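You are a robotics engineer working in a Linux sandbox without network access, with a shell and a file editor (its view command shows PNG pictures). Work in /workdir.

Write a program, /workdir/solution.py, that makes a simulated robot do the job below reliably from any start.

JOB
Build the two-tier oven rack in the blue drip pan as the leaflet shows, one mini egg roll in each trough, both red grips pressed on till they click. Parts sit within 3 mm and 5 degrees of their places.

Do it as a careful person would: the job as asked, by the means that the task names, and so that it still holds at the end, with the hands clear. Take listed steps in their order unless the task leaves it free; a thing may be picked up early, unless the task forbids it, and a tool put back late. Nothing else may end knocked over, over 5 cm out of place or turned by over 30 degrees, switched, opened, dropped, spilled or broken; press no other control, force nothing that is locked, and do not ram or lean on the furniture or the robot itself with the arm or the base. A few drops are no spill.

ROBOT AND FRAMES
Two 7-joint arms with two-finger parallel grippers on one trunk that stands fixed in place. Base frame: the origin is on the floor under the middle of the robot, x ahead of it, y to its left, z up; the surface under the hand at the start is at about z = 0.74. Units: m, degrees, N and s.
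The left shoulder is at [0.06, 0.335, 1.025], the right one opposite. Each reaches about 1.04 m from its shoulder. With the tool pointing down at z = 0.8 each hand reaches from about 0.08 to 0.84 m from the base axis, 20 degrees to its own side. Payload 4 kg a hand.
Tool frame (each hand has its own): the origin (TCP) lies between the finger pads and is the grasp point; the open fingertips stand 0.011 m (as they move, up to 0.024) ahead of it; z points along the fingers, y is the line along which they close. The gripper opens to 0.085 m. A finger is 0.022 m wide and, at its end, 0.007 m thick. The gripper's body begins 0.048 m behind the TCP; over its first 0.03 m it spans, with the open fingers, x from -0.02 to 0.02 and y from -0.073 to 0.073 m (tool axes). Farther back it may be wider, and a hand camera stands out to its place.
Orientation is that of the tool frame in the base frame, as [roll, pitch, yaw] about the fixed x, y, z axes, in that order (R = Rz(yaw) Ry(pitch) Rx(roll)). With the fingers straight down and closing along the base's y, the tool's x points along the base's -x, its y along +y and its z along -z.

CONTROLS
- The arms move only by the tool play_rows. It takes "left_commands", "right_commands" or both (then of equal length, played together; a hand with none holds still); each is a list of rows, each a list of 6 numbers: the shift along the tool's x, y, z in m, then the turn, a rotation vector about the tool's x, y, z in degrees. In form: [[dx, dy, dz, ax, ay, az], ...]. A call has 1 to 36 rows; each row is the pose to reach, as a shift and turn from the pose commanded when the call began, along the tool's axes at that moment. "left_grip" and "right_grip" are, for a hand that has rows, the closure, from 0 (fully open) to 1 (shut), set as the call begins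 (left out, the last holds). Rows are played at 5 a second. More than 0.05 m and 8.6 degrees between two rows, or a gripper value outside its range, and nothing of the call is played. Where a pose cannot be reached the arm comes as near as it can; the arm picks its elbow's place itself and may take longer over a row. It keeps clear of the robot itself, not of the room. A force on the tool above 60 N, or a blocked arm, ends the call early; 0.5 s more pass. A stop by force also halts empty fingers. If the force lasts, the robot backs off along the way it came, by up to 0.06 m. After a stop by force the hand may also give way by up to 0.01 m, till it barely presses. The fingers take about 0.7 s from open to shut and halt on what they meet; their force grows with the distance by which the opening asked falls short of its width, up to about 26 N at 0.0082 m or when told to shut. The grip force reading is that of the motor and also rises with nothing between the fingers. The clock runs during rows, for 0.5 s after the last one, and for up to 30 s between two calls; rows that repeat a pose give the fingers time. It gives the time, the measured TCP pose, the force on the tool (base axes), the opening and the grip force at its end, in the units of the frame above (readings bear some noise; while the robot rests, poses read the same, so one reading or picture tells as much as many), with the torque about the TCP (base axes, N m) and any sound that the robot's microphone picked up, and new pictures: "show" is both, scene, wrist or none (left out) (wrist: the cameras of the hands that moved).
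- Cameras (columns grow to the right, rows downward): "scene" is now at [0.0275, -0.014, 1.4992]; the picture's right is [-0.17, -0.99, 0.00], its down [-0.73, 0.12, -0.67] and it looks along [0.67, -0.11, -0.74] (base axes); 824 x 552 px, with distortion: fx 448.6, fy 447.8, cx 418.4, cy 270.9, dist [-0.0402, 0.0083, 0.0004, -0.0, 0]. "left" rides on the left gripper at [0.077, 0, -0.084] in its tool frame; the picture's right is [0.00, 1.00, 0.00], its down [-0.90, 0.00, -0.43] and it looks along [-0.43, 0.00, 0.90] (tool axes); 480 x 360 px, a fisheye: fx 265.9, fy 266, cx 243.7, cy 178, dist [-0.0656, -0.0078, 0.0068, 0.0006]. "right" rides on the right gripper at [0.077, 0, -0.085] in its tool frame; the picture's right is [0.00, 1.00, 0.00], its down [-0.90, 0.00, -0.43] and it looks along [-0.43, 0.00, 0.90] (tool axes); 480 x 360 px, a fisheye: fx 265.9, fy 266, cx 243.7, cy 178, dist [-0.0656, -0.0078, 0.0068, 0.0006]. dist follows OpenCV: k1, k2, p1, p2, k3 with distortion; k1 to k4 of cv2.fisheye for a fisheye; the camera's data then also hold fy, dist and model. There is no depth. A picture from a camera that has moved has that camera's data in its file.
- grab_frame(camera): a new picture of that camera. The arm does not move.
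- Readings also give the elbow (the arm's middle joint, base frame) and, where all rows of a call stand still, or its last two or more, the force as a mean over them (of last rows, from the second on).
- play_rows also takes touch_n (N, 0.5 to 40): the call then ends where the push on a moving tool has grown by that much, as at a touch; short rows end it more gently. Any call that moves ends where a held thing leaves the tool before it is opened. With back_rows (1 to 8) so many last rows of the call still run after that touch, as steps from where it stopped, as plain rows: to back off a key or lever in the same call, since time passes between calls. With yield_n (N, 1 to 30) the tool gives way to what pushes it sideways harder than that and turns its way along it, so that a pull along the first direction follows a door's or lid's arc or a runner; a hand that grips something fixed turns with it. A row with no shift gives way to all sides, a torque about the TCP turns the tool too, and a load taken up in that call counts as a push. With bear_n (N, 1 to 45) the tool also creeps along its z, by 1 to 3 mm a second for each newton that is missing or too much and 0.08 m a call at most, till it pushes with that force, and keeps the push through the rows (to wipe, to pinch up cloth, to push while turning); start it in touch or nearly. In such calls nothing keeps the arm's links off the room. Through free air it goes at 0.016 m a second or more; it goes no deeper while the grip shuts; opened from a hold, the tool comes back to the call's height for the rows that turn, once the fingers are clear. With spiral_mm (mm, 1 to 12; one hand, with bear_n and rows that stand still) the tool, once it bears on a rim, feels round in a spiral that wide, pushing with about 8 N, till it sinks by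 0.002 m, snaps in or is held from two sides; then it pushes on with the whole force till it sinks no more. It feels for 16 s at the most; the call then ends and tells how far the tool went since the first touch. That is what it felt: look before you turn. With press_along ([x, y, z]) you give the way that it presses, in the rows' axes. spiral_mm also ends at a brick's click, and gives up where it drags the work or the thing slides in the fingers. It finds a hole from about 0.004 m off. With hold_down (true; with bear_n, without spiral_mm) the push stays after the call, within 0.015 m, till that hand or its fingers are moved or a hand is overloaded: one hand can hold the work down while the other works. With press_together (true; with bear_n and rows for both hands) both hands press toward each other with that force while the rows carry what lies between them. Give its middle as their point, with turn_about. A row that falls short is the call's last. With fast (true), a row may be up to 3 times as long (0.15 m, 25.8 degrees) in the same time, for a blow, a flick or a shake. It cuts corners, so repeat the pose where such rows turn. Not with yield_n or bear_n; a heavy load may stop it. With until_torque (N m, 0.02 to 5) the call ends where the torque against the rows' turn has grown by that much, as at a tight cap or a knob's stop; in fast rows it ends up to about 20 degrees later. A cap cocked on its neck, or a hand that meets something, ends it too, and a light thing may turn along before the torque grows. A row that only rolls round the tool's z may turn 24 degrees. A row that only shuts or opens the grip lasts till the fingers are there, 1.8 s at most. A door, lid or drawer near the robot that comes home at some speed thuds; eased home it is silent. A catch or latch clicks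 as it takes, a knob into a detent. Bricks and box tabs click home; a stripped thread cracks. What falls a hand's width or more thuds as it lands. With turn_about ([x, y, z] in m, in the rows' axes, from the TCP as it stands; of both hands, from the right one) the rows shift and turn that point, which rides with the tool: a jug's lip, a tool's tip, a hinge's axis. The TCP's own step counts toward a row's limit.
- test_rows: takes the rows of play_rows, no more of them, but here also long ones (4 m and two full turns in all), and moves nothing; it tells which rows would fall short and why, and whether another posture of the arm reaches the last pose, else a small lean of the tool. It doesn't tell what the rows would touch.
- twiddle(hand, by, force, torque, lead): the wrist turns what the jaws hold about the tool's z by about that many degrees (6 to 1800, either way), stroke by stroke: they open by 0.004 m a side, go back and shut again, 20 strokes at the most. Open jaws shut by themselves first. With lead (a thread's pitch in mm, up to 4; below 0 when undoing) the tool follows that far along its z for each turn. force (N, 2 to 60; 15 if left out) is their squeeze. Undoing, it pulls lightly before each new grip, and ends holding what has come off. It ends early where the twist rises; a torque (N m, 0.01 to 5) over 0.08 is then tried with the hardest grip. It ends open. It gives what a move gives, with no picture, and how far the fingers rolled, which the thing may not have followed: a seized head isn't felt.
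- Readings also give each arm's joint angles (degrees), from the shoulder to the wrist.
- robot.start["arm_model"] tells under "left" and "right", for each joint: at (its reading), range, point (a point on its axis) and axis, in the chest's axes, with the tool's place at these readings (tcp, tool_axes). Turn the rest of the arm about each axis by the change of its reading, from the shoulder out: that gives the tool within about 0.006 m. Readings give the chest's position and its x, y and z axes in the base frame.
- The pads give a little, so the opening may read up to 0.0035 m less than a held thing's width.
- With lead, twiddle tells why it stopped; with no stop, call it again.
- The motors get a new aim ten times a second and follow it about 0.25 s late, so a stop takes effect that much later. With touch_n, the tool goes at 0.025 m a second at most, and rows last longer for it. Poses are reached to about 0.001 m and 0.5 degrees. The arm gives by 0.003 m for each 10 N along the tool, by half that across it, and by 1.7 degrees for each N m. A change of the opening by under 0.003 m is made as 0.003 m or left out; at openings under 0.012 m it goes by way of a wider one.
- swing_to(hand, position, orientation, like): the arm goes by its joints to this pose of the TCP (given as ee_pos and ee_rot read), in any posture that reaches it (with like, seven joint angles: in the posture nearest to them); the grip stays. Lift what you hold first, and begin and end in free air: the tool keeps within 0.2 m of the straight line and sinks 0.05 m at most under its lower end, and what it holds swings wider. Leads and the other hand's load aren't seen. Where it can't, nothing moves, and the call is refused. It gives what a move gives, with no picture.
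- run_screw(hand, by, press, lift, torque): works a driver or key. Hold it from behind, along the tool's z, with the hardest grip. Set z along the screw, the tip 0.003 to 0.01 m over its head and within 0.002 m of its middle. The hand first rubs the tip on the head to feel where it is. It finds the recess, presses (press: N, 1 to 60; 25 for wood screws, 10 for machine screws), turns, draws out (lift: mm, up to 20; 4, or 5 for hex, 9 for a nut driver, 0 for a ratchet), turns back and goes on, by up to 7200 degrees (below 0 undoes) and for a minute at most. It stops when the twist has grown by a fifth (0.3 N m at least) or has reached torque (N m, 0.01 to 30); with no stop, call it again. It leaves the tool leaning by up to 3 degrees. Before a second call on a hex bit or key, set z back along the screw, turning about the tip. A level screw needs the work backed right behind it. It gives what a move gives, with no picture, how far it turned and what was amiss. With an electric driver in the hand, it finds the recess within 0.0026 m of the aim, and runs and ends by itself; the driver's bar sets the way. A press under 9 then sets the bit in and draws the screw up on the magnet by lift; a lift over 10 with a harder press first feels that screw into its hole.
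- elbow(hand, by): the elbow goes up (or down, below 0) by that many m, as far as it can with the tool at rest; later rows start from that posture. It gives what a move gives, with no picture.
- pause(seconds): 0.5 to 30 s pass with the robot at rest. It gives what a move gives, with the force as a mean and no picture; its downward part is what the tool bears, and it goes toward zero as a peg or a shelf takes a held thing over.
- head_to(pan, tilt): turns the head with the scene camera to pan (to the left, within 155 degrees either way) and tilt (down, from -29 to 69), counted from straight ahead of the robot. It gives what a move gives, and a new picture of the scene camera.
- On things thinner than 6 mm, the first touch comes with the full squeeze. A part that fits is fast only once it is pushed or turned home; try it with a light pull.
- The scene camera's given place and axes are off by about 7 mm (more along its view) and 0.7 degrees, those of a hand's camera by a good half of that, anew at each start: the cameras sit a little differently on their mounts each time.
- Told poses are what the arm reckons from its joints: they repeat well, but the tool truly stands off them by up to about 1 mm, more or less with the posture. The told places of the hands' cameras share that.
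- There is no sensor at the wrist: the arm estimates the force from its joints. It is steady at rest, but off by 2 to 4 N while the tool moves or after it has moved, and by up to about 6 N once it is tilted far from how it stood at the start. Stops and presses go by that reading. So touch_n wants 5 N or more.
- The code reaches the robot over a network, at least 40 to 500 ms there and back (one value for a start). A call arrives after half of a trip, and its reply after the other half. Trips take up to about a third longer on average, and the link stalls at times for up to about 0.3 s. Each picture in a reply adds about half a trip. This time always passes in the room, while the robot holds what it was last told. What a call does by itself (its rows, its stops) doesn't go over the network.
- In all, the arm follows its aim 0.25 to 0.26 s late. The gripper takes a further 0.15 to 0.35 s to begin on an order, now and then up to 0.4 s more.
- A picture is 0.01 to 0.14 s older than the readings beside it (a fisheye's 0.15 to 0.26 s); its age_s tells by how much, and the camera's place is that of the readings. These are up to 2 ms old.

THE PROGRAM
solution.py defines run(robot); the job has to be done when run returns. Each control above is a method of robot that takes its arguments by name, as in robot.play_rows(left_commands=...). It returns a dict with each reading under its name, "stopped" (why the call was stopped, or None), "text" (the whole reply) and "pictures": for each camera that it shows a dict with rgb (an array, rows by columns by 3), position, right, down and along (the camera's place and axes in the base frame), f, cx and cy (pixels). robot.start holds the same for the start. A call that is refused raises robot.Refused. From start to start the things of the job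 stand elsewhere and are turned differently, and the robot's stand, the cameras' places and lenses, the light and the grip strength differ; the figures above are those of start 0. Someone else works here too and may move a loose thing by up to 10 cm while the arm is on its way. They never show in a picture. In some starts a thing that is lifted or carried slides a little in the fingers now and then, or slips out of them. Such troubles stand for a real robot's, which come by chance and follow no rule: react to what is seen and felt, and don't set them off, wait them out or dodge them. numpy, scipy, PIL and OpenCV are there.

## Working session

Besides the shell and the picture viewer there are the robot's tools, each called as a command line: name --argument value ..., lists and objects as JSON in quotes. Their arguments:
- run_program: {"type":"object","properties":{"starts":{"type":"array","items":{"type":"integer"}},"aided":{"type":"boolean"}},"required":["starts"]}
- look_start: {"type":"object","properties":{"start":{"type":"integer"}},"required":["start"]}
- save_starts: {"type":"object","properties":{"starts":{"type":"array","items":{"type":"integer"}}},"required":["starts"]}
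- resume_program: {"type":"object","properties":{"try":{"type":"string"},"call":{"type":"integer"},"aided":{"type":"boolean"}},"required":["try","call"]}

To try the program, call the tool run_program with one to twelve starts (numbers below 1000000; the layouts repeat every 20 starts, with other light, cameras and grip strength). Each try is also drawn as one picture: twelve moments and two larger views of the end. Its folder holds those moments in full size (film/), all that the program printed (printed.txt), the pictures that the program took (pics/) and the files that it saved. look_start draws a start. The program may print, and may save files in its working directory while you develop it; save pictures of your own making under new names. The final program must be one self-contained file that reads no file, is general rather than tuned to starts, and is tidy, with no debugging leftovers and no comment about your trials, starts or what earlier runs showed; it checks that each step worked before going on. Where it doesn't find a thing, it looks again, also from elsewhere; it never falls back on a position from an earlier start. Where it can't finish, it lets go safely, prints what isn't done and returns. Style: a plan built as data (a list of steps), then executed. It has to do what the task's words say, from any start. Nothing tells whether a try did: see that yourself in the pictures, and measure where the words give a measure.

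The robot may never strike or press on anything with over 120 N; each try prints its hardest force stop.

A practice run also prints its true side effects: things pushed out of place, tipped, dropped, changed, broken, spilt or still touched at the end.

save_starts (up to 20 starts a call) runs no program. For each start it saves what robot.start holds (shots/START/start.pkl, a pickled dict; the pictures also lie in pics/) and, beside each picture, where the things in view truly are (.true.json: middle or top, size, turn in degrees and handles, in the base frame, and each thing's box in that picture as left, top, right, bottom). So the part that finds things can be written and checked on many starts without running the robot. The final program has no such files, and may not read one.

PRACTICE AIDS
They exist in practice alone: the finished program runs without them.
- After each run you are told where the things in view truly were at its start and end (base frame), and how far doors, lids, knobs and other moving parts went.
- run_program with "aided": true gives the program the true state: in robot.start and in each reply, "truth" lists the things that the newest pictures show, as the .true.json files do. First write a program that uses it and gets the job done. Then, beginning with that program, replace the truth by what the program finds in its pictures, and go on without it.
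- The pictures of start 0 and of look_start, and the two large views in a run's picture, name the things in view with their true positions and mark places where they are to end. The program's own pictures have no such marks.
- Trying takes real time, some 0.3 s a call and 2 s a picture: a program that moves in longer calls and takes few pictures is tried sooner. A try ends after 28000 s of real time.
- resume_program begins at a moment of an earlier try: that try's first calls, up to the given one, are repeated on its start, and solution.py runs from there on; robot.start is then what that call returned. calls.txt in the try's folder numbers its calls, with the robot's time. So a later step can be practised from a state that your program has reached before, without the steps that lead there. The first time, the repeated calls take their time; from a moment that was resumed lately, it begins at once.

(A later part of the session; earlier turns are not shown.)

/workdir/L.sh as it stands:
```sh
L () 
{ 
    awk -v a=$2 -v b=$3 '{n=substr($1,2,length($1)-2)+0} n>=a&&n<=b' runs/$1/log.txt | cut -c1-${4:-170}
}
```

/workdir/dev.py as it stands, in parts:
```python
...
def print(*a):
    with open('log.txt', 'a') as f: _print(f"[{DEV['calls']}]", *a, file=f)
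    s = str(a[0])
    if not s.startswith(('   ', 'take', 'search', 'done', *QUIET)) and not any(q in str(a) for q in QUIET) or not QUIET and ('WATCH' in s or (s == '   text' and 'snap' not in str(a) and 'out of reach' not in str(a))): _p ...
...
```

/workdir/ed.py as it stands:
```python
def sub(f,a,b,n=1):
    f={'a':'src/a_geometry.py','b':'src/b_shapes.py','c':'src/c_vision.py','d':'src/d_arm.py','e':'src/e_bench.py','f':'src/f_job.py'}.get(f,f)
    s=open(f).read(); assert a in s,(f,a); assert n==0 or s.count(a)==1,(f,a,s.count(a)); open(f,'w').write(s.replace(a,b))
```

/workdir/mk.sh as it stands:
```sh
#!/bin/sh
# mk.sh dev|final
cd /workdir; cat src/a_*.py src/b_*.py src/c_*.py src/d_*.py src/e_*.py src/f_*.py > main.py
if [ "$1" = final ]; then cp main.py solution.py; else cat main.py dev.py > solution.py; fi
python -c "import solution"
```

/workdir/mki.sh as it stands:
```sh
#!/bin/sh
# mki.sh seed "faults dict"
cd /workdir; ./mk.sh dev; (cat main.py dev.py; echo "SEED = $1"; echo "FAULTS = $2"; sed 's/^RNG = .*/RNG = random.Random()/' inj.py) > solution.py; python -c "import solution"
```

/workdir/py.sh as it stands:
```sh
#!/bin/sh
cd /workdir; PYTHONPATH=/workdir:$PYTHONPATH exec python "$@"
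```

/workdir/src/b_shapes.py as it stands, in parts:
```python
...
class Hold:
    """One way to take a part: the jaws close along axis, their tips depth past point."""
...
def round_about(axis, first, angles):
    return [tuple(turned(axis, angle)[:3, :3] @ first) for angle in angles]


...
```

```bash
cd /workdir && ./mk.sh final; source L.sh; L 062_start71 112 215 150 | grep -v "fit lower\|unmoved"
```

```text
[112]    fit drip pan  1.00/1 moved 0.1 0.0 (-0.3 -0.4 0.0|-0.4 t0)
[112]    fit egg roll  0.97/1 moved 0.6 0.3 (-0.7 0.0 0.0|-0.6 t16)
[112] done: egg roll into the lower trough at -22 mm
[112] take egg roll cost 19.0 [   0.51    0.23    0.78   29.97   -1.44 -182.76] -> [   0.5     0.13    0.78   29.97   -1.41 -182.69]
[115]    fit egg roll  0.97/1 moved 0.9 1.0 (0.0 -0.4 0.0|-0.8 t0)
[117]    fit egg roll  0.93/1 moved 0.2 0.1 (0.2 -0.6 0.0|-0.9 t0)
[117]    fit egg roll  0.51/1 moved 4.3 0.3 (-19.6 0.8 0.0|-1.1 t0)
[117]    fit egg roll  0.61/1 moved 5.3 0.0 (-10.7 0.1 0.0|-0.8 t0)
[117]    fit egg roll  0.73/1 moved 3.3 0.3 (-4.7 -0.3 0.0|-0.5 t0)
[117]    fit egg roll  0.74/1 moved 5.1 0.4 (3.0 -0.8 0.0|-1.3 t0)
[117]    fit egg roll  0.51/1 moved 1.3 0.5 (14.7 -1.7 0.0|-1.3 t0)
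[117]    fit egg roll  0.45/1 moved 0.4 0.2 (23.6 -2.3 0.0|-1.0 t0)
[120] egg roll into the lower trough at 22 mm: the egg roll has slipped out of the hand
[128] search egg roll 6 missing 0 cpu 27
[137] take egg roll cost 1.2 [   0.62    0.13    0.77    6.44  -10.35 -183.38] -> [   0.61   -0.12    0.79    5.41  -10.92 -188.89]
[140]    fit egg roll  0.98/1 moved 0.4 0.1 (0.2 -0.2 0.0|0.3 t0)
[142]    fit egg roll  0.88/1 moved 0.3 0.2 (0.4 -0.1 0.0|0.5 t0)
[142]    fit egg roll  0.41/1 moved 1.7 0.1 (-22.1 0.9 0.0|0.4 t0)
[142]    fit egg roll  0.54/1 moved 4.1 0.2 (-11.7 0.3 0.0|0.1 t0)
[142]    fit egg roll  0.66/1 moved 5.4 0.6 (-2.4 -0.2 0.0|-0.3 t0)
[142]    fit egg roll  0.87/1 moved 7.7 0.2 (0.5 -0.1 0.0|0.4 t0)
[142]    fit egg roll  0.49/1 moved 0.5 0.4 (15.7 -1.1 0.0|-0.1 t0)
[142]    fit egg roll  0.50/1 moved 2.7 0.0 (26.8 -1.6 0.0|0.3 t0)
[144]    took gap 25.2 F 0.6 [34.5, 62.0, -15.7, 51.0, 18.9, 56.6, -52.8]
[146]    load egg roll (-0.0 0.0 -0.1|-0.4 t17) gap 25.2 F 0.6
[146]    fit drip pan  1.00/1 moved 0.2 0.0 (-0.1 -0.2 0.0|-0.4 t0)
[152]    fit drip pan  1.00/1 moved 0.3 0.0 (0.0 -0.5 0.0|-0.4 t0)
[152]    fit egg roll  0.99/1 moved 0.4 0.2 (-0.2 -0.6 0.0|-0.4 t15)
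[152] done: egg roll into the lower trough at 22 mm
[152] take egg roll cost 19.2 [   0.51    0.23    0.78   31.42   -2.43 -184.42] -> [   0.62    0.12    0.78   29.87   -3.18 -183.4 ]
[155]    fit egg roll  0.94/1 moved 1.3 0.3 (0.3 1.0 -0.8|0.1 t0)
[155]    fit egg roll  0.67/1 moved 8.4 1.0 (-14.9 1.6 -0.3|1.4 t0)
[155]    fit egg roll  0.68/1 moved 3.7 0.8 (-11.7 1.6 -0.4|1.2 t0)
[155]    fit egg roll  0.73/1 moved 2.0 0.0 (-5.6 1.3 -0.6|0.4 t0)
[155]    fit egg roll  0.94/1 moved 8.6 0.3 (0.3 1.1 -1.0|0.1 t0)
[155]    fit egg roll  0.69/1 moved 12.2 0.6 (4.6 0.9 -1.2|-0.2 t0)
[155]    fit egg roll  0.55/1 moved 10.7 0.9 (14.1 0.1 -1.4|-0.6 t0)
[157]    fit egg roll  0.89/1 moved 0.6 0.3 (0.4 0.5 -0.8|-0.3 t0)
[157]    fit egg roll  0.49/1 moved 2.4 0.3 (-21.3 2.0 -0.3|-0.2 t0)
[157]    fit egg roll  0.65/1 moved 4.6 0.1 (-11.1 1.1 -0.4|0.2 t0)
[157]    fit egg roll  0.70/1 moved 1.8 0.2 (-6.0 0.9 -0.6|-0.1 t0)
[157]    fit egg roll  0.67/1 moved 4.7 1.0 (3.6 0.2 -1.0|-0.9 t0)
[157]    fit egg roll  0.47/1 moved 1.8 1.0 (14.6 -0.7 -1.2|-0.9 t0)
[157]    fit egg roll  0.41/1 moved 1.0 0.9 (23.9 -1.5 -1.4|-0.8 t0)
[161] egg roll into the lower trough at 66 mm: the fingers did not close on the egg roll
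[161] take egg roll cost 3.1 [   0.51    0.24    0.77    8.11   -5.62 -184.51] -> [ 0.61 -0.16  0.79 -5.99  7.28 -8.59]
[164]    WATCH mini egg roll [0.509, 0.254, 0.757] -5.0 0
[164]    fit egg roll  0.42/1 moved 3.3 2.7 (0.7 -5.7 -0.8|-1.6 t0)
[164]    fit egg roll  0.31/1 moved 6.8 6.7 (-18.8 -6.1 -0.3|7.7 t0)
[164]    fit egg roll  0.32/1 moved 0.7 5.2 (-18.2 -6.5 -0.4|6.3 t0)
[164]    fit egg roll  0.30/1 moved 4.0 7.1 (-13.1 -5.5 -0.6|8.1 t0)
[164]    fit egg roll  0.40/1 moved 5.8 1.9 (1.4 -5.6 -1.0|-0.8 t0)
[164]    fit egg roll  0.32/1 moved 8.0 1.1 (6.9 -6.1 -1.2|-0.1 t0)
[164]    fit egg roll  0.24/1 moved 1.9 0.3 (22.8 -7.9 -1.4|1.3 t0)
[166]    fit egg roll  0.96/1 moved 7.7 1.0 (0.3 -0.6 -0.8|0.0 t0)
[166]    fit egg roll  0.63/1 moved 8.0 0.6 (-25.9 1.7 -0.3|0.4 t0)
[166]    fit egg roll  0.62/1 moved 8.2 0.8 (-19.4 1.1 -0.4|0.3 t0)
[166]    fit egg roll  0.99/1 moved 11.6 1.0 (-0.3 -0.5 -0.6|0.0 t0)
[166]    fit egg roll  0.96/1 moved 10.0 1.0 (0.4 -0.5 -1.0|0.0 t0)
[166]    fit egg roll  0.67/1 moved 10.5 1.1 (7.4 -1.1 -1.2|-0.0 t0)
[166]    fit egg roll  0.57/1 moved 9.4 1.1 (16.9 -2.0 -1.4|-0.1 t0)
[169]    fit egg roll  0.81/1 moved 1.0 0.7 (0.5 0.0 -0.6|0.7 t0)
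[169]    fit egg roll  0.52/1 moved 8.5 0.1 (-15.7 1.2 -0.1|0.2 t0)
[169]    fit egg roll  0.49/1 moved 2.4 0.4 (-13.8 1.1 -0.3|0.4 t0)
[169]    fit egg roll  0.55/1 moved 0.7 0.4 (-7.7 0.6 -0.4|0.4 t0)
[169]    fit egg roll  0.84/1 moved 7.2 0.7 (0.6 -0.0 -0.8|0.7 t0)
[169]    fit egg roll  0.46/1 moved 1.5 0.3 (14.3 -1.2 -1.0|0.3 t0)
[169]    fit egg roll  0.39/1 moved 3.3 1.1 (26.8 -2.1 -1.2|1.1 t0)
[171]    took gap 25.2 F 1.2 [48.5, 65.5, -12.1, 41.7, 11.9, 63.9, -62.7]
[175]    load egg roll (1.0 -0.3 -0.9|0.5 t17) gap 25.2 F 1.1
[175]    fit drip pan  1.00/1 moved 0.3 0.0 (0.2 -0.3 0.0|-0.4 t0)
[180]    fit drip pan  1.00/1 moved 0.2 0.0 (0.3 -0.4 0.0|-0.4 t0)
[180]    fit egg roll  0.97/1 moved 2.2 0.1 (0.2 -0.3 0.0|-0.5 t13)
[180] egg roll into the lower trough at 66 mm: the egg roll sits 2.5 mm off its place, or askew
[180] take egg roll cost 23.3 [   0.61   -0.17    0.79   29.67   -4.41 -188.45] -> [   0.62    0.12    0.78   29.96   -1.56 -182.99]
[184]    fit egg roll  0.93/1 moved 0.5 0.1 (-0.0 0.2 0.0|-0.4 t13)
[184]    fit egg roll  0.59/1 moved 0.6 0.0 (24.3 -3.3 0.0|-0.4 t13)
[184]    fit egg roll  0.63/1 moved 1.4 0.1 (17.3 -2.3 0.0|-0.4 t13)
[184]    fit egg roll  0.72/1 moved 1.5 0.3 (6.8 -0.7 0.0|-0.2 t13)
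[184]    fit egg roll  0.73/1 moved 5.5 0.2 (-2.2 0.4 0.0|-0.2 t13)
[184]    fit egg roll  0.69/1 moved 7.6 0.8 (-8.1 1.4 0.0|0.4 t13)
[184]    fit egg roll  0.49/1 moved 1.6 1.7 (-25.1 3.6 0.0|1.2 t13)
[186]    fit egg roll  0.83/1 moved 0.3 0.8 (0.3 0.4 0.0|-1.2 t13)
[186]    fit egg roll  0.50/1 moved 0.8 0.7 (24.6 -3.4 0.0|-1.1 t13)
[186]    fit egg roll  0.53/1 moved 1.1 0.4 (16.9 -2.0 0.0|-0.7 t13)
[186]    fit egg roll  0.56/1 moved 0.4 0.5 (7.9 -0.6 0.0|-0.8 t13)
[186]    fit egg roll  0.67/1 moved 2.3 0.5 (-5.7 1.7 0.0|0.1 t13)
[186]    fit egg roll  0.56/1 moved 3.6 1.0 (-12.3 2.5 0.0|0.6 t13)
[186]    fit egg roll  0.50/1 moved 0.4 1.2 (-23.8 4.0 0.0|0.9 t13)
[189] egg roll into the lower trough at 66 mm: the fingers did not close on the egg roll
[189] take egg roll cost 125.1 [   0.6    -0.17    0.79   26.69  -19.79 -192.4 ] -> [   0.64    0.36    0.77   28.42  -17.21 -187.04]
[189] egg roll into the lower trough at 66 mm: the egg roll cannot be reached
[189] take egg roll cost 3.6 [   0.61   -0.15    0.79   -6.93    1.02 -188.36] -> [   0.61   -0.16    0.79   -6.93    1.01 -188.26]
[192]    fit egg roll  0.96/1 moved 4.7 0.1 (-0.1 0.6 0.0|-0.5 t12)
[192]    fit egg roll  0.57/1 moved 4.3 0.9 (23.8 -2.5 0.0|0.6 t12)
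[192]    fit egg roll  0.64/1 moved 4.8 0.0 (17.3 -1.9 0.0|-0.3 t12)
[192]    fit egg roll  0.73/1 moved 4.7 0.1 (7.7 -0.5 0.0|-0.5 t12)
[192]    fit egg roll  0.80/1 moved 6.7 1.4 (-3.1 0.9 0.0|-1.8 t12)
[192]    fit egg roll  0.73/1 moved 9.5 1.5 (-7.4 1.7 0.0|-1.9 t12)
[192]    fit egg roll  0.58/1 moved 4.8 1.1 (-21.3 4.1 0.0|-1.5 t12)
[194]    fit egg roll  0.94/1 moved 0.4 0.1 (-0.0 0.2 0.0|-0.3 t12)
[194]    fit egg roll  0.59/1 moved 0.2 0.4 (23.8 -3.1 0.0|-0.1 t12)
[194]    fit egg roll  0.59/1 moved 1.9 0.6 (17.6 -2.2 0.0|0.1 t12)
[194]    fit egg roll  0.68/1 moved 3.1 0.7 (4.8 -0.4 0.0|0.2 t12)
[194]    fit egg roll  0.78/1 moved 4.8 0.3 (-3.5 0.2 0.0|-0.8 t12)
[194]    fit egg roll  0.51/1 moved 1.4 0.6 (-14.7 2.2 0.0|-1.1 t12)
[194]    fit egg roll  0.45/1 moved 1.1 0.6 (-22.9 3.5 0.0|-1.0 t12)
[196]    took gap 25.2 F 0.9 [18.7, 50.4, -3.4, 71.6, 9.7, 62.0, -34.0]
[199]    load egg roll (0.9 -0.4 0.2|-0.1 t11) gap 25.2 F 1.4
[199]    fit drip pan  0.99/1 moved 1.9 0.1 (-0.5 -1.1 0.0|-0.3 t0)
[204]    fit drip pan  1.00/1 moved 0.7 0.0 (-0.8 -0.6 0.0|-0.3 t0)
[204]    fit egg roll  0.98/1 moved 1.1 0.1 (-0.6 -0.1 0.0|-0.4 t11)
[204] done: egg roll into the lower trough at 66 mm
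[204] take leg cost 0.0 [   0.48   -0.19    0.8     0.      0.   -261.72] -> [   0.66   -0.2     0.81    0.      0.   -258.37]
[206]    fit leg  1.00/1 moved 0.4 0.0 (-0.0 -0.5 0.0|0.0 t0)
[208]    fit leg  1.00/1 moved 0.1 0.0 (0.1 -0.4 0.0|0.0 t0)
[211]    took gap 14.8 F 37.1 [26.1, 32.8, 11.4, 105.1, -9.2, 42.8, -91.3]
[213]    load leg (-0.0 -0.8 -0.1|0.0 t0) gap 14.8 F 36.3
[213]    fit drip pan  0.94/1 moved 0.1 0.2 (-0.8 -0.5 0.0|-0.1 t0)
[215]    lowered short 0.0 [-0.2, -1.2, 5.8] [17.1, 53.9, 11.5, 65.2, -10.5, 61.9, -83.4]
```

```bash
cd /workdir && source L.sh; L 062_start71 370 456 150 | awk '/fit egg roll/{ if ($0 ~ /  (0\.[89]|1\.)/) print; next} {print}' | grep -v "unmoved\|took"
```

```text
[372]    fit red grip  1.00/1 moved 1.3 0.6 -
[372] take red grip cost 0.0 [   0.51   -0.35    0.77    0.      0.   -180.56] -> [   0.6    -0.19    0.88    0.      0.   -188.57]
[374]    fit red grip  1.00/1 moved 0.5 0.3 -
[376]    fit red grip  1.00/1 moved 0.2 0.3 -
[382]    load red grip - gap 15.3 F 36.3
[382]    fit red grip held 0.92/1 moved 0.4 0.4 -
[382]    fit red grip held 0.92/1 moved 3.8 2.3 -
[382]    fit red grip held 0.72/1 moved 4.2 2.5 -
[382]    fit drip pan  1.00/1 moved 0.4 0.1 (-0.7 -0.6 0.0|-0.4 t0)
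[382]    fit upper rack  0.89/1 moved 1.6 0.1 (-0.7 0.1 0.0|-0.5 t0)
[384]    lowered short 0.7 [-0.2, -0.1, 6.6] [10.9, 42.4, -6.4, 76.4, 5.4, 60.8, -26.7]
[385]    text ['heard: snap']
[388] done: red grip on to the tab at 100 mm
[388] take egg roll cost 5.2 [   0.62    0.18    0.78   10.02  -15.58 -184.17] -> [   0.62   -0.03    0.86    8.39  -16.52 -189.99]
[391]    fit egg roll  0.97/1 moved 0.2 0.1 (-0.4 -0.3 0.0|0.2 t0)
[393]    fit egg roll  0.87/1 moved 0.4 0.0 (-0.5 0.1 0.0|0.3 t0)
[393]    fit egg roll  0.81/1 moved 7.2 0.2 (0.4 -0.1 0.0|0.0 t0)
[397]    load egg roll (-0.4 -0.4 -0.3|0.6 t13) gap 25.2 F 0.3
[397]    fit drip pan  1.00/1 moved 0.5 0.1 (-0.2 -0.7 0.0|-0.4 t0)
[397]    fit upper rack  0.85/1 moved 0.1 0.1 (-0.3 -0.0 0.0|0.5 t0)
[403]    fit drip pan  1.00/1 moved 0.4 0.1 (0.2 -0.6 0.0|-0.5 t0)
[403]    fit upper rack  0.84/1 moved 0.6 0.2 (-0.3 -0.6 0.0|-0.5 t0)
[403]    fit egg roll  0.94/1 moved 0.9 0.2 (0.1 0.0 0.0|-0.7 t11)
[403] done: egg roll into the upper trough at -66 mm
[403] take egg roll cost 6.5 [   0.51    0.29    0.77   14.72   -5.73 -183.25] -> [  0.61  -0.15   0.86 -14.05   7.21  -9.15]
[406]    fit egg roll  1.00/1 moved 0.5 0.3 (0.3 -0.7 -0.0|0.1 t0)
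[408]    fit egg roll  0.96/1 moved 0.4 0.2 (0.7 -0.8 -0.0|-0.1 t0)
[415]    load egg roll (0.8 -0.5 1.1|1.6 t24) gap 25.2 F 1.3
[415]    fit drip pan  0.99/1 moved 0.2 0.1 (0.0 -0.5 0.0|-0.3 t0)
[415]    fit upper rack  0.91/1 moved 0.5 0.1 (-0.2 -0.1 0.0|-0.4 t0)
[421]    fit drip pan  0.99/1 moved 0.5 0.1 (-0.2 -0.9 0.0|-0.3 t0)
[421]    fit upper rack  0.85/1 moved 0.0 0.1 (-0.4 0.6 0.0|-0.4 t0)
[421]    fit egg roll  0.89/1 moved 1.0 0.1 (0.2 -0.4 0.0|-0.3 t34)
[421] done: egg roll into the upper trough at 66 mm
[421] take egg roll cost 2.6 [   0.62    0.23    0.77    5.28  -25.36 -184.45] -> [   0.61   -0.07    0.86    2.8   -25.75 -189.99]
[425]    fit egg roll  0.98/1 moved 0.3 0.3 (0.3 -0.4 0.0|0.4 t0)
[427]    fit egg roll  0.92/1 moved 0.2 0.4 (0.1 -0.4 0.0|0.0 t0)
[431]    load egg roll (-0.4 0.0 -0.6|0.6 t6) gap 25.2 F 0.6
[431]    fit drip pan  1.00/0 moved 0.7 0.1 (-0.1 -0.2 0.0|-0.1 t0)
[431]    fit upper rack  0.90/1 moved 0.6 0.0 (-0.1 0.0 0.0|-0.5 t0)
[437]    fit drip pan  1.00/1 moved 0.2 0.2 (-0.4 -0.9 0.0|-0.5 t0)
[437]    fit upper rack  0.83/1 moved 0.4 0.2 (-0.7 0.3 0.0|-0.5 t0)
[437]    fit egg roll  0.91/1 moved 0.9 0.1 (-0.3 0.4 0.0|-0.6 t7)
[437] done: egg roll into the upper trough at -22 mm
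[437] take egg roll cost 8.1 [   0.62    0.28    0.78   13.47  -20.84 -185.19] -> [   0.61   -0.12    0.86   11.24  -22.12 -191.14]
[440]    fit egg roll  0.96/1 moved 0.1 0.3 (0.4 -0.5 0.0|0.2 t0)
[440]    fit egg roll  0.96/1 moved 8.0 0.3 (0.3 -0.5 0.0|0.2 t0)
[440]    fit egg roll  0.96/1 moved 8.0 0.3 (0.4 -0.5 0.0|0.2 t0)
[442]    fit egg roll  0.98/1 moved 0.4 0.1 (0.7 -0.3 0.0|0.1 t0)
[446]    load egg roll (-0.6 0.6 -1.7|0.5 t31) gap 25.2 F 0.4
[446]    fit drip pan  0.00/0 moved 0.0 0.0 (-0.4 -0.9 0.0|-0.5 t0)
[446]    fit upper rack  0.84/1 moved 0.5 0.3 (-0.2 0.2 0.0|-0.2 t0)
[452]    fit drip pan  1.00/1 moved 0.2 0.1 (-0.5 -0.8 0.0|-0.4 t0)
[452]    fit upper rack  0.89/1 moved 0.4 0.2 (-0.7 0.3 0.0|-0.4 t0)
[452]    fit egg roll  0.89/1 moved 0.8 0.4 (-0.6 -0.2 0.0|-0.6 t35)
[452] done: egg roll into the upper trough at 22 mm
[454]    fit drip pan  1.00/1 moved 0.2 0.0 (-0.3 -0.8 0.0|-0.4 t0)
[454]    fit upper rack  0.85/1 moved 0.5 0.2 (-0.6 -0.2 0.0|-0.6 t0)
[454]    fit egg roll  1.00/1 moved 0.6 0.1 (-0.3 -0.6 0.0|-0.5 t11)
[454]    fit egg roll  0.94/1 moved 1.9 0.2 (-0.0 -0.4 0.0|-0.8 t40)
[454]    fit egg roll  0.92/1 moved 6.2 0.2 (-0.1 -0.4 0.0|-0.8 t40)
[454]    fit egg roll  0.85/1 moved 2.1 0.2 (11.6 -2.2 0.0|-0.8 t40)
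[454]    fit egg roll  0.86/1 moved 2.2 0.0 (19.5 -3.5 0.0|-0.6 t40)
[454]    fit egg roll  0.80/1 moved 1.3 0.3 (24.4 -4.1 0.0|-0.3 t40)
[454]    fit egg roll  0.95/1 moved 0.8 0.0 (-0.5 -0.4 0.0|-0.6 t7)
[454]    fit egg roll  0.81/1 moved 1.6 0.5 (-7.7 0.5 0.0|-1.1 t7)
[454]    fit egg roll  0.80/1 moved 1.3 0.2 (5.3 -1.4 0.0|-0.4 t7)
[454]    fit egg roll  0.94/1 moved 1.1 0.3 (-0.7 -1.0 0.0|-0.3 t35)
[454] done: check the upper tier
[455] VERDICT CHECK lower rack 1.0/1.0/0 egg roll 3.1/3.1/0 leg 1.9/1.5/0 upper rack 1.0/0.0/0 red grip 0.1/0.1/1
[455] cpu 68 views 133
```

```bash
cd /workdir && ./py.sh - <<'E'
from ed import sub
sub('b', """             rescues=[Hold(axis, 0.025, 0.032, 0.007, slant=0.7) for axis in round_about('x', Y, (-30, 30))],
""", "")
E
./mki.sh 1 "{('far','egg roll',8):(.905,50,3)}"; ./py.sh - <<'E'
import numpy as np
for r,a in ((.905,50),): print(np.array([.06,-.335])+r*np.array([np.cos(np.radians(a)),np.sin(np.radians(a))]))
E
```

```text
[0.64172279 0.35827022]
```

run_program --starts '[71]' --aided true

```text
start 71: the program ran to its end; ended at 1087 s after 452 calls; force stops 0; side effects: none; picture: runs/063_start71/film.png
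truly, at the start (base frame, m): blue drip pan middle [0.619, -0.092, 0.749], turned -98.0 degrees; black lower rack middle [0.485, -0.353, 0.763], turned 87.0 degrees; silver upper rack middle [0.658, -0.352, 0.762], turned 87.0 degrees; rack leg middle [0.46, -0.071, 0.783], turned -82.0 degrees; rack leg middle [0.466, -0.111, 0.783], turned -82.0 degrees; rack leg middle [0.472, -0.15, 0.783], turned -82.0 degrees; rack leg middle [0.478, -0.19, 0.783], turned -82.0 degrees; mini egg roll middle [0.509, 0.295, 0.757], turned -3.0 degrees; mini egg roll middle [0.507, 0.243, 0.757], turned -3.0 degrees; mini egg roll middle [0.505, 0.191, 0.757], turned -3.0 degrees; mini egg roll middle [0.502, 0.139, 0.757], turned -3.0 degrees; mini egg roll middle [0.629, 0.289, 0.757], turned -3.0 degrees; mini egg roll middle [0.627, 0.237, 0.757], turned -3.0 degrees; mini egg roll middle [0.625, 0.185, 0.757], turned -3.0 degrees; mini egg roll middle [0.622, 0.133, 0.757], turned -3.0 degrees; red grip middle [0.37, -0.302, 0.748], turned 39.0 degrees
truly, at the end (base frame, m): blue drip pan middle [0.619, -0.092, 0.749], turned -98.0 degrees; black lower rack middle [0.62, -0.093, 0.767], turned 82.0 degrees; silver upper rack middle [0.62, -0.092, 0.838], turned 81.0 degrees; rack leg middle [0.548, -0.183, 0.793], turned -78.0 degrees; rack leg middle [0.577, 0.015, 0.793], turned -78.0 degrees; rack leg middle [0.692, -0.002, 0.793], turned -98.0 degrees; rack leg middle [0.662, -0.199, 0.793], turned -79.0 degrees; mini egg roll middle [0.609, -0.157, 0.841], turned 171.0 degrees; mini egg roll middle [0.617, -0.114, 0.769], turned -8.0 degrees; mini egg roll middle [0.623, -0.07, 0.769], turned -8.0 degrees; mini egg roll middle [0.629, -0.027, 0.769], turned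 -8.0 degrees; mini egg roll middle [0.616, -0.113, 0.841], turned -9.0 degrees; mini egg roll middle [0.623, -0.07, 0.841], turned -9.0 degrees; mini egg roll middle [0.629, -0.027, 0.841], turned -9.0 degrees; mini egg roll middle [0.609, -0.157, 0.769], turned 172.0 degrees; red grip middle [0.635, 0.007, 0.858], turned -98.0 degrees
[98] egg roll into the lower trough at -22 mm: the egg roll is not where it was
[388] INJECT far egg roll [0.64 0.36 0.75]
[399] FLIP [   0.61    0.13    0.78   10.3   -40.96 -188.05] [67.6, 59.1, 31.0, 89.0, 27.7, 3.5, -93.5]
[402] LAID OUT egg roll [621.94 132.4  757.  ]
[432] egg roll into the upper trough at 22 mm: the egg roll sits 2.0 mm off its place, or askew
[451] VERDICT ok lower rack 1.4/1.4/0 egg roll 2.3/1.1/1 leg 1.9/1.9/0 upper rack 1.0/1.0/1 red grip 0.7/2.1/1
[451] cpu 67 views 133
```

```bash
cd /workdir && ./mk.sh final && awk 'length>120{print FILENAME": "FNR": "length}' src/*.py; source L.sh; L 063_start71 388 452 150 | awk '/fit egg roll/{ if ($0 ~ /  (0\.9|1\.)/) print; next} {print}' | grep -v "unmoved\|fit drip\|fit upper"; echo; L 063_start71 92 112 150 | grep "WATCH\|search\|where"
```

```text
[388] INJECT far egg roll [0.64 0.36 0.75]
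[388] take egg roll cost 22.8 [   0.63    0.35    0.77   14.56  -39.69 -182.49] -> [   0.61    0.13    0.78   10.33  -40.99 -188.48]
[391]    fit egg roll  0.95/1 moved 2.8 0.0 (0.0 -0.6 0.0|-0.0 t23)
[391]    fit egg roll  0.95/1 moved 8.6 0.0 (0.0 -0.6 0.0|-0.0 t23)
[391]    fit egg roll  0.95/1 moved 8.3 0.0 (0.0 -0.6 0.0|-0.0 t23)
[395]    took gap 25.2 F 0.9 [61.2, 76.5, 11.9, 29.7, 22.5, 43.0, -76.6]
[396]    load egg roll (0.1 -0.1 -0.4|-1.0 t29) gap 25.2 F 0.7
[399] FLIP [   0.61    0.13    0.78   10.3   -40.96 -188.05] [67.6, 59.1, 31.0, 89.0, 27.7, 3.5, -93.5]
[402] LAID OUT egg roll [621.94 132.4  757.  ]
[402] take egg roll cost 1.3 [   0.62    0.13    0.77    6.39  -10.37 -183.61] -> [   0.62   -0.07    0.86    5.36  -10.94 -189.16]
[405]    fit egg roll  0.97/1 moved 2.0 0.3 (-0.3 -0.6 0.0|-0.3 t23)
[407]    fit egg roll  0.98/1 moved 0.3 0.4 (-0.1 -0.3 0.0|-0.7 t23)
[409]    took gap 25.2 F 0.2 [35.8, 61.7, -11.6, 50.6, 14.6, 56.9, -50.7]
[411]    load egg roll (-0.1 -0.2 -0.6|-0.3 t18) gap 25.2 F 0.8
[417] done: egg roll into the upper trough at -22 mm
[417] take egg roll cost 8.3 [   0.62    0.28    0.78   13.4   -20.89 -185.39] -> [   0.61   -0.12    0.86   11.2   -22.14 -191.25]
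[420]    fit egg roll  0.94/1 moved 0.6 0.2 (0.0 -0.9 0.0|0.0 t0)
[420]    fit egg roll  0.94/1 moved 7.6 0.2 (0.0 -0.9 0.0|0.0 t0)
[420]    fit egg roll  0.94/1 moved 8.4 0.2 (0.0 -0.9 0.0|0.0 t0)
[422]    fit egg roll  0.94/1 moved 0.7 0.0 (0.6 -0.6 0.0|0.0 t0)
[424]    took gap 25.2 F 0.9 [48.9, 72.2, -5.4, 29.4, 14.4, 55.6, -60.5]
[426]    load egg roll (-1.3 0.6 -0.4|-0.4 t7) gap 25.2 F 0.5
[432] egg roll into the upper trough at 22 mm: the egg roll sits 2.0 mm off its place, or askew
[432] take egg roll cost 4.6 [   0.62   -0.11    0.86   -6.92    1.04 -188.55] -> [   0.62   -0.11    0.86   -6.92    1.03 -188.45]
[435]    fit egg roll  0.93/1 moved 0.3 0.1 (0.4 -0.1 0.0|0.3 t11)
[437]    fit egg roll  0.91/1 moved 0.3 0.4 (0.6 -0.4 0.0|0.7 t11)
[439]    took gap 25.2 F 0.8 [19.9, 50.4, -10.1, 57.6, 13.8, 77.1, -38.9]
[441]    load egg roll (0.5 -0.2 0.5|0.3 t33) gap 25.2 F 0.8
[447] done: egg roll into the upper trough at 22 mm
[449]    fit egg roll  1.00/1 moved 0.2 0.1 (0.5 -0.0 0.0|0.5 t11)
[449]    fit egg roll  1.00/1 moved 1.5 0.4 (-0.2 0.4 0.0|0.0 t10)
[449]    fit egg roll  0.94/1 moved 0.1 0.1 (0.1 -0.7 0.0|0.3 t17)
[449]    fit egg roll  0.99/1 moved 0.4 0.1 (0.3 -0.9 0.0|0.5 t33)
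[449] done: check the upper tier
[451] VERDICT ok lower rack 1.4/1.4/0 egg roll 2.3/1.1/1 leg 1.9/1.9/0 upper rack 1.0/1.0/1 red grip 0.7/2.1/1
[451] cpu 67 views 133

[96]    WATCH mini egg roll [0.471, 0.14, 0.758] -37.0 52
[98] egg roll into the lower trough at -22 mm: the egg roll is not where it was
[106] search egg roll 7 missing 0 cpu 28
```

run_program --starts '[80,81,82,83,84,85]'

```text
start 80: the program ran to its end; ended at 886 s after 392 calls; force stops 0; side effects: none; picture: runs/064_start80/film.png
truly, at the start (base frame, m): blue drip pan middle [0.626, -0.146, 0.749], turned -76.0 degrees; black lower rack middle [0.457, -0.426, 0.763], turned -94.0 degrees; silver upper rack middle [0.653, -0.443, 0.762], turned -95.0 degrees; rack leg middle [0.479, -0.093, 0.783], turned -99.0 degrees; rack leg middle [0.473, -0.132, 0.783], turned -99.0 degrees; rack leg middle [0.466, -0.172, 0.783], turned -99.0 degrees; rack leg middle [0.459, -0.211, 0.783], turned -99.0 degrees; mini egg roll middle [0.518, 0.224, 0.757], turned 7.0 degrees; mini egg roll middle [0.524, 0.172, 0.757], turned 7.0 degrees; mini egg roll middle [0.53, 0.121, 0.757], turned 7.0 degrees; mini egg roll middle [0.536, 0.069, 0.757], turned 7.0 degrees; mini egg roll middle [0.637, 0.238, 0.757], turned 7.0 degrees; mini egg roll middle [0.643, 0.186, 0.757], turned 7.0 degrees; mini egg roll middle [0.649, 0.134, 0.757], turned 7.0 degrees; mini egg roll middle [0.655, 0.083, 0.757], turned 7.0 degrees; red grip middle [0.39, -0.178, 0.748], turned 45.0 degrees
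truly, at the end (base frame, m): blue drip pan middle [0.626, -0.146, 0.749], turned -76.0 degrees; black lower rack middle [0.626, -0.146, 0.767], turned -76.0 degrees; silver upper rack middle [0.626, -0.147, 0.838], turned -76.0 degrees; rack leg middle [0.594, -0.257, 0.793], turned -97.0 degrees; rack leg middle [0.546, -0.063, 0.793], turned -96.0 degrees; rack leg middle [0.658, -0.035, 0.793], turned -97.0 degrees; rack leg middle [0.706, -0.229, 0.793], turned -96.0 degrees; mini egg roll middle [0.643, -0.21, 0.769], turned 14.0 degrees; mini egg roll middle [0.631, -0.168, 0.769], turned 14.0 degrees; mini egg roll middle [0.62, -0.125, 0.769], turned 14.0 degrees; mini egg roll middle [0.609, -0.083, 0.769], turned 14.0 degrees; mini egg roll middle [0.631, -0.169, 0.841], turned 14.0 degrees; mini egg roll middle [0.621, -0.126, 0.841], turned 14.0 degrees; mini egg roll middle [0.641, -0.211, 0.841], turned 14.0 degrees; mini egg roll middle [0.611, -0.083, 0.841], turned 14.0 degrees; red grip middle [0.602, -0.05, 0.858], turned -76.0 degrees
done: find the parts
done: lower rack into the pan
done: centre the lower rack
done: egg roll into the lower trough at -66 mm
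done: egg roll into the lower trough at -22 mm
done: egg roll into the lower trough at 22 mm
done: egg roll into the lower trough at 66 mm
done: leg into the socket at 100, 58 mm
done: leg into the socket at -100, 58 mm
done: leg into the socket at -100, -58 mm
done: leg into the socket at 100, -58 mm
done: check the lower tier
done: centre the lower tier
done: upper rack on to the legs
done: red grip on to the tab at -100 mm
red grip on to the tab at 100 mm: the red grip has moved
done: red grip on to the tab at 100 mm
done: egg roll into the upper trough at -66 mm
done: egg roll into the upper trough at 66 mm
done: egg roll into the upper trough at -22 mm
done: egg roll into the upper trough at 22 mm
done: check the upper tier

start 81: the program ran to its end; ended at 766 s after 337 calls; force stops 0; side effects: none; picture: runs/064_start81/film.png
truly, at the start (base frame, m): blue drip pan middle [0.633, -0.178, 0.749], turned -99.0 degrees; black lower rack middle [0.463, -0.473, 0.763], turned -85.0 degrees; silver upper rack middle [0.702, -0.498, 0.762], turned -1.0 degrees; rack leg middle [0.482, -0.081, 0.783], turned -86.0 degrees; rack leg middle [0.485, -0.121, 0.783], turned -86.0 degrees; rack leg middle [0.487, -0.161, 0.783], turned -86.0 degrees; rack leg middle [0.49, -0.201, 0.783], turned -86.0 degrees; mini egg roll middle [0.446, 0.166, 0.757], turned -1.0 degrees; mini egg roll middle [0.445, 0.114, 0.757], turned -1.0 degrees; mini egg roll middle [0.445, 0.062, 0.757], turned -1.0 degrees; mini egg roll middle [0.444, 0.01, 0.757], turned -1.0 degrees; mini egg roll middle [0.566, 0.164, 0.757], turned -1.0 degrees; mini egg roll middle [0.565, 0.112, 0.757], turned -1.0 degrees; mini egg roll middle [0.565, 0.06, 0.757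], turned -1.0 degrees; mini egg roll middle [0.564, 0.008, 0.757], turned -1.0 degrees; red grip middle [0.409, -0.197, 0.748], turned 124.0 degrees
truly, at the end (base frame, m): blue drip pan middle [0.633, -0.178, 0.749], turned -99.0 degrees; black lower rack middle [0.633, -0.178, 0.767], turned -98.0 degrees; silver upper rack middle [0.633, -0.178, 0.838], turned 82.0 degrees; rack leg middle [0.561, -0.268, 0.793], turned -88.0 degrees; rack leg middle [0.59, -0.071, 0.793], turned -89.0 degrees; rack leg middle [0.705, -0.087, 0.793], turned -88.0 degrees; rack leg middle [0.676, -0.285, 0.793], turned -88.0 degrees; mini egg roll middle [0.642, -0.112, 0.841], turned -8.0 degrees; mini egg roll middle [0.629, -0.2, 0.769], turned -8.0 degrees; mini egg roll middle [0.636, -0.156, 0.769], turned -8.0 degrees; mini egg roll middle [0.641, -0.113, 0.769], turned -8.0 degrees; mini egg roll middle [0.63, -0.199, 0.841], turned -8.0 degrees; mini egg roll middle [0.636, -0.156, 0.841], turned -8.0 degrees; mini egg roll middle [0.623, -0.243, 0.841], turned -8.0 degrees; mini egg roll middle [0.623, -0.243, 0.769], turned -8.0 degrees; red grip middle [0.619, -0.277, 0.858], turned 82.0 degrees
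done: find the parts
done: lower rack into the pan
done: centre the lower rack
done: egg roll into the lower trough at -66 mm
done: egg roll into the lower trough at -22 mm
done: egg roll into the lower trough at 22 mm
done: egg roll into the lower trough at 66 mm
done: leg into the socket at 100, 58 mm
done: leg into the socket at -100, 58 mm
done: leg into the socket at -100, -58 mm
done: leg into the socket at 100, -58 mm
done: check the lower tier
done: centre the lower tier
done: upper rack on to the legs
done: red grip on to the tab at -100 mm
done: red grip on to the tab at 100 mm
done: egg roll into the upper trough at -66 mm
done: egg roll into the upper trough at 66 mm
done: egg roll into the upper trough at -22 mm
done: egg roll into the upper trough at 22 mm
done: check the upper tier

start 82: the program ran to its end; ended at 787 s after 349 calls; force stops 0; side effects: none; picture: runs/064_start82/film.png
truly, at the start (base frame, m): blue drip pan middle [0.465, -0.221, 0.749], turned -90.0 degrees; black lower rack middle [0.295, -0.505, 0.763], turned -88.0 degrees; silver upper rack middle [0.483, -0.518, 0.762], turned 74.0 degrees; rack leg middle [0.335, -0.176, 0.783], turned -128.0 degrees; rack leg middle [0.311, -0.208, 0.783], turned -128.0 degrees; rack leg middle [0.286, -0.24, 0.783], turned -128.0 degrees; rack leg middle [0.262, -0.271, 0.783], turned -128.0 degrees; mini egg roll middle [0.344, 0.155, 0.757], turned 17.0 degrees; mini egg roll middle [0.359, 0.106, 0.757], turned 17.0 degrees; mini egg roll middle [0.374, 0.056, 0.757], turned 17.0 degrees; mini egg roll middle [0.389, 0.006, 0.757], turned 17.0 degrees; mini egg roll middle [0.459, 0.19, 0.757], turned 17.0 degrees; mini egg roll middle [0.474, 0.14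, 0.757], turned 17.0 degrees; mini egg roll middle [0.489, 0.09, 0.757], turned 17.0 degrees; mini egg roll middle [0.504, 0.041, 0.757], turned 17.0 degrees; red grip middle [0.22, 0.092, 0.748], turned -91.0 degrees
truly, at the end (base frame, m): blue drip pan middle [0.465, -0.221, 0.749], turned -90.0 degrees; black lower rack middle [0.466, -0.222, 0.767], turned -90.0 degrees; silver upper rack middle [0.466, -0.222, 0.838], turned 90.0 degrees; rack leg middle [0.408, -0.321, 0.793], turned -130.0 degrees; rack leg middle [0.408, -0.121, 0.793], turned -131.0 degrees; rack leg middle [0.525, -0.122, 0.793], turned -120.0 degrees; rack leg middle [0.524, -0.322, 0.793], turned -100.0 degrees; mini egg roll middle [0.466, -0.288, 0.769], turned 0.0 degrees; mini egg roll middle [0.466, -0.244, 0.769], turned 0.0 degrees; mini egg roll middle [0.466, -0.2, 0.769], turned 0.0 degrees; mini egg roll middle [0.466, -0.156, 0.769], turned 0.0 degrees; mini egg roll middle [0.466, -0.243, 0.841], turned 0.0 degrees; mini egg roll middle [0.465, -0.199, 0.841], turned 0.0 degrees; mini egg roll middle [0.466, -0.287, 0.841], turned 0.0 degrees; mini egg roll middle [0.466, -0.156, 0.841], turned 0.0 degrees; red grip middle [0.466, -0.322, 0.858], turned -90.0 degrees
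done: find the parts
done: lower rack into the pan
done: centre the lower rack
done: egg roll into the lower trough at -66 mm
done: egg roll into the lower trough at -22 mm
done: egg roll into the lower trough at 22 mm
done: egg roll into the lower trough at 66 mm
done: leg into the socket at 100, 58 mm
done: leg into the socket at -100, 58 mm
done: leg into the socket at -100, -58 mm
done: leg into the socket at 100, -58 mm
done: check the lower tier
done: centre the lower tier
done: upper rack on to the legs
done: red grip on to the tab at -100 mm
done: red grip on to the tab at 100 mm
done: egg roll into the upper trough at -66 mm
done: egg roll into the upper trough at 66 mm
done: egg roll into the upper trough at -22 mm
done: egg roll into the upper trough at 22 mm
done: check the upper tier

start 83: the program ran to its end; ended at 884 s after 410 calls; force stops 0; side effects: none; picture: runs/064_start83/film.png
truly, at the start (base frame, m): blue drip pan middle [0.54, -0.193, 0.749], turned -94.0 degrees; black lower rack middle [0.354, -0.491, 0.763], turned 115.0 degrees; silver upper rack middle [0.545, -0.485, 0.762], turned -90.0 degrees; rack leg middle [0.374, -0.063, 0.783], turned -93.0 degrees; rack leg middle [0.372, -0.103, 0.783], turned -93.0 degrees; rack leg middle [0.37, -0.143, 0.783], turned -93.0 degrees; rack leg middle [0.367, -0.183, 0.783], turned -93.0 degrees; mini egg roll middle [0.383, 0.187, 0.757], turned -4.0 degrees; mini egg roll middle [0.379, 0.135, 0.757], turned -4.0 degrees; mini egg roll middle [0.376, 0.084, 0.757], turned -4.0 degrees; mini egg roll middle [0.372, 0.032, 0.757], turned -4.0 degrees; mini egg roll middle [0.503, 0.179, 0.757], turned -4.0 degrees; mini egg roll middle [0.499, 0.127,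 0.757], turned -4.0 degrees; mini egg roll middle [0.495, 0.075, 0.757], turned -4.0 degrees; mini egg roll middle [0.492, 0.023, 0.757], turned -4.0 degrees; red grip middle [0.36, -0.269, 0.748], turned 63.0 degrees
truly, at the end (base frame, m): blue drip pan middle [0.541, -0.193, 0.749], turned -94.0 degrees; black lower rack middle [0.541, -0.193, 0.767], turned 86.0 degrees; silver upper rack middle [0.541, -0.194, 0.838], turned -94.0 degrees; rack leg middle [0.477, -0.29, 0.793], turned -94.0 degrees; rack leg middle [0.49, -0.09, 0.793], turned -94.0 degrees; rack leg middle [0.605, -0.097, 0.793], turned -94.0 degrees; rack leg middle [0.593, -0.297, 0.793], turned -94.0 degrees; mini egg roll middle [0.537, -0.26, 0.841], turned -4.0 degrees; mini egg roll middle [0.537, -0.259, 0.769], turned -4.0 degrees; mini egg roll middle [0.542, -0.171, 0.769], turned -4.0 degrees; mini egg roll middle [0.544, -0.127, 0.769], turned -4.0 degrees; mini egg roll middle [0.539, -0.216, 0.841], turned -4.0 degrees; mini egg roll middle [0.543, -0.173, 0.841], turned -4.0 degrees; mini egg roll middle [0.544, -0.129, 0.841], turned -4.0 degrees; mini egg roll middle [0.539, -0.215, 0.769], turned -4.0 degrees; red grip middle [0.535, -0.294, 0.858], turned 86.0 degrees
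done: find the parts
done: lower rack into the pan
done: centre the lower rack
done: egg roll into the lower trough at -66 mm
done: egg roll into the lower trough at -22 mm
done: egg roll into the lower trough at 22 mm
done: egg roll into the lower trough at 66 mm
done: leg into the socket at 100, 58 mm
done: leg into the socket at -100, 58 mm
done: leg into the socket at -100, -58 mm
done: leg into the socket at 100, -58 mm
done: check the lower tier
done: centre the lower tier
done: upper rack on to the legs
done: red grip on to the tab at -100 mm
done: red grip on to the tab at 100 mm
done: egg roll into the upper trough at -66 mm
done: egg roll into the upper trough at 66 mm
done: egg roll into the upper trough at -22 mm
done: egg roll into the upper trough at 22 mm
done: check the upper tier

start 84: the program ran to its end; ended at 825 s after 390 calls; force stops 0; side effects: none; picture: runs/064_start84/film.png
truly, at the start (base frame, m): blue drip pan middle [0.676, -0.161, 0.749], turned -91.0 degrees; black lower rack middle [0.438, -0.49, 0.763], turned 65.0 degrees; silver upper rack middle [0.693, -0.463, 0.762], turned 78.0 degrees; rack leg middle [0.545, -0.019, 0.783], turned -108.0 degrees; rack leg middle [0.533, -0.057, 0.783], turned -108.0 degrees; rack leg middle [0.52, -0.095, 0.783], turned -108.0 degrees; rack leg middle [0.508, -0.133, 0.783], turned -108.0 degrees; mini egg roll middle [0.512, 0.221, 0.757], turned 5.0 degrees; mini egg roll middle [0.517, 0.169, 0.757], turned 5.0 degrees; mini egg roll middle [0.522, 0.118, 0.757], turned 5.0 degrees; mini egg roll middle [0.526, 0.066, 0.757], turned 5.0 degrees; mini egg roll middle [0.632, 0.232, 0.757], turned 5.0 degrees; mini egg roll middle [0.636, 0.18, 0.757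], turned 5.0 degrees; mini egg roll middle [0.641, 0.129, 0.757], turned 5.0 degrees; mini egg roll middle [0.646, 0.077, 0.757], turned 5.0 degrees; red grip middle [0.549, -0.217, 0.748], turned -57.0 degrees
truly, at the end (base frame, m): blue drip pan middle [0.676, -0.161, 0.749], turned -91.0 degrees; black lower rack middle [0.677, -0.162, 0.767], turned 89.0 degrees; silver upper rack middle [0.677, -0.162, 0.838], turned 89.0 degrees; rack leg middle [0.617, -0.261, 0.793], turned -111.0 degrees; rack leg middle [0.621, -0.061, 0.793], turned -111.0 degrees; rack leg middle [0.737, -0.063, 0.793], turned -111.0 degrees; rack leg middle [0.733, -0.263, 0.793], turned -111.0 degrees; mini egg roll middle [0.678, -0.096, 0.841], turned -1.0 degrees; mini egg roll middle [0.676, -0.183, 0.769], turned -1.0 degrees; mini egg roll middle [0.677, -0.139, 0.769], turned -1.0 degrees; mini egg roll middle [0.678, -0.096, 0.769], turned -1.0 degrees; mini egg roll middle [0.676, -0.184, 0.841], turned -1.0 degrees; mini egg roll middle [0.677, -0.14, 0.841], turned -1.0 degrees; mini egg roll middle [0.675, -0.228, 0.841], turned -1.0 degrees; mini egg roll middle [0.676, -0.227, 0.769], turned -1.0 degrees; red grip middle [0.675, -0.262, 0.858], turned -91.0 degrees
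done: find the parts
done: lower rack into the pan
done: centre the lower rack
done: egg roll into the lower trough at -66 mm
done: egg roll into the lower trough at -22 mm
done: egg roll into the lower trough at 22 mm
done: egg roll into the lower trough at 66 mm
done: leg into the socket at 100, 58 mm
done: leg into the socket at -100, 58 mm
done: leg into the socket at -100, -58 mm
done: leg into the socket at 100, -58 mm
done: check the lower tier
done: centre the lower tier
done: upper rack on to the legs
done: red grip on to the tab at -100 mm
done: red grip on to the tab at 100 mm
done: egg roll into the upper trough at -66 mm
done: egg roll into the upper trough at 66 mm
done: egg roll into the upper trough at -22 mm
done: egg roll into the upper trough at 22 mm
done: check the upper tier

start 85: the program ran to its end; ended at 820 s after 354 calls; force stops 0; side effects: none; picture: runs/064_start85/film.png
truly, at the start (base frame, m): blue drip pan middle [0.653, -0.139, 0.749], turned -86.0 degrees; black lower rack middle [0.446, -0.402, 0.763], turned -95.0 degrees; silver upper rack middle [0.626, -0.39, 0.762], turned -93.0 degrees; rack leg middle [0.522, -0.019, 0.783], turned -119.0 degrees; rack leg middle [0.502, -0.054, 0.783], turned -119.0 degrees; rack leg middle [0.483, -0.089, 0.783], turned -119.0 degrees; rack leg middle [0.463, -0.124, 0.783], turned -119.0 degrees; mini egg roll middle [0.504, 0.233, 0.757], turned 8.0 degrees; mini egg roll middle [0.511, 0.182, 0.757], turned 8.0 degrees; mini egg roll middle [0.518, 0.13, 0.757], turned 8.0 degrees; mini egg roll middle [0.525, 0.079, 0.757], turned 8.0 degrees; mini egg roll middle [0.623, 0.249, 0.757], turned 8.0 degrees; mini egg roll middle [0.63, 0.198, 0.757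], turned 8.0 degrees; mini egg roll middle [0.637, 0.146, 0.757], turned 8.0 degrees; mini egg roll middle [0.644, 0.095, 0.757], turned 8.0 degrees; red grip middle [0.365, -0.006, 0.748], turned -172.0 degrees
truly, at the end (base frame, m): blue drip pan middle [0.653, -0.139, 0.749], turned -86.0 degrees; black lower rack middle [0.654, -0.139, 0.767], turned -86.0 degrees; silver upper rack middle [0.654, -0.139, 0.838], turned -86.0 degrees; rack leg middle [0.604, -0.243, 0.793], turned -115.0 degrees; rack leg middle [0.588, -0.044, 0.793], turned -116.0 degrees; rack leg middle [0.704, -0.035, 0.793], turned -116.0 degrees; rack leg middle [0.719, -0.234, 0.793], turned -116.0 degrees; mini egg roll middle [0.659, -0.205, 0.769], turned 4.0 degrees; mini egg roll middle [0.656, -0.161, 0.769], turned 4.0 degrees; mini egg roll middle [0.652, -0.118, 0.769], turned 4.0 degrees; mini egg roll middle [0.649, -0.074, 0.769], turned 4.0 degrees; mini egg roll middle [0.656, -0.162, 0.841], turned 4.0 degrees; mini egg roll middle [0.653, -0.118, 0.841], turned 4.0 degrees; mini egg roll middle [0.658, -0.206, 0.841], turned 4.0 degrees; mini egg roll middle [0.648, -0.074, 0.841], turned 4.0 degrees; red grip middle [0.661, -0.239, 0.858], turned -86.0 degrees
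done: find the parts
done: lower rack into the pan
done: centre the lower rack
done: egg roll into the lower trough at -66 mm
done: egg roll into the lower trough at -22 mm
done: egg roll into the lower trough at 22 mm
done: egg roll into the lower trough at 66 mm
done: leg into the socket at 100, 58 mm
done: leg into the socket at -100, 58 mm
done: leg into the socket at -100, -58 mm
done: leg into the socket at 100, -58 mm
done: check the lower tier
done: centre the lower tier
done: upper rack on to the legs
done: red grip on to the tab at -100 mm
done: red grip on to the tab at 100 mm
done: egg roll into the upper trough at -66 mm
done: egg roll into the upper trough at 66 mm
done: egg roll into the upper trough at -22 mm
egg roll into the upper trough at 22 mm: the egg roll sits 2.2 mm off its place, or askew
done: egg roll into the upper trough at 22 mm
done: check the upper tier
```

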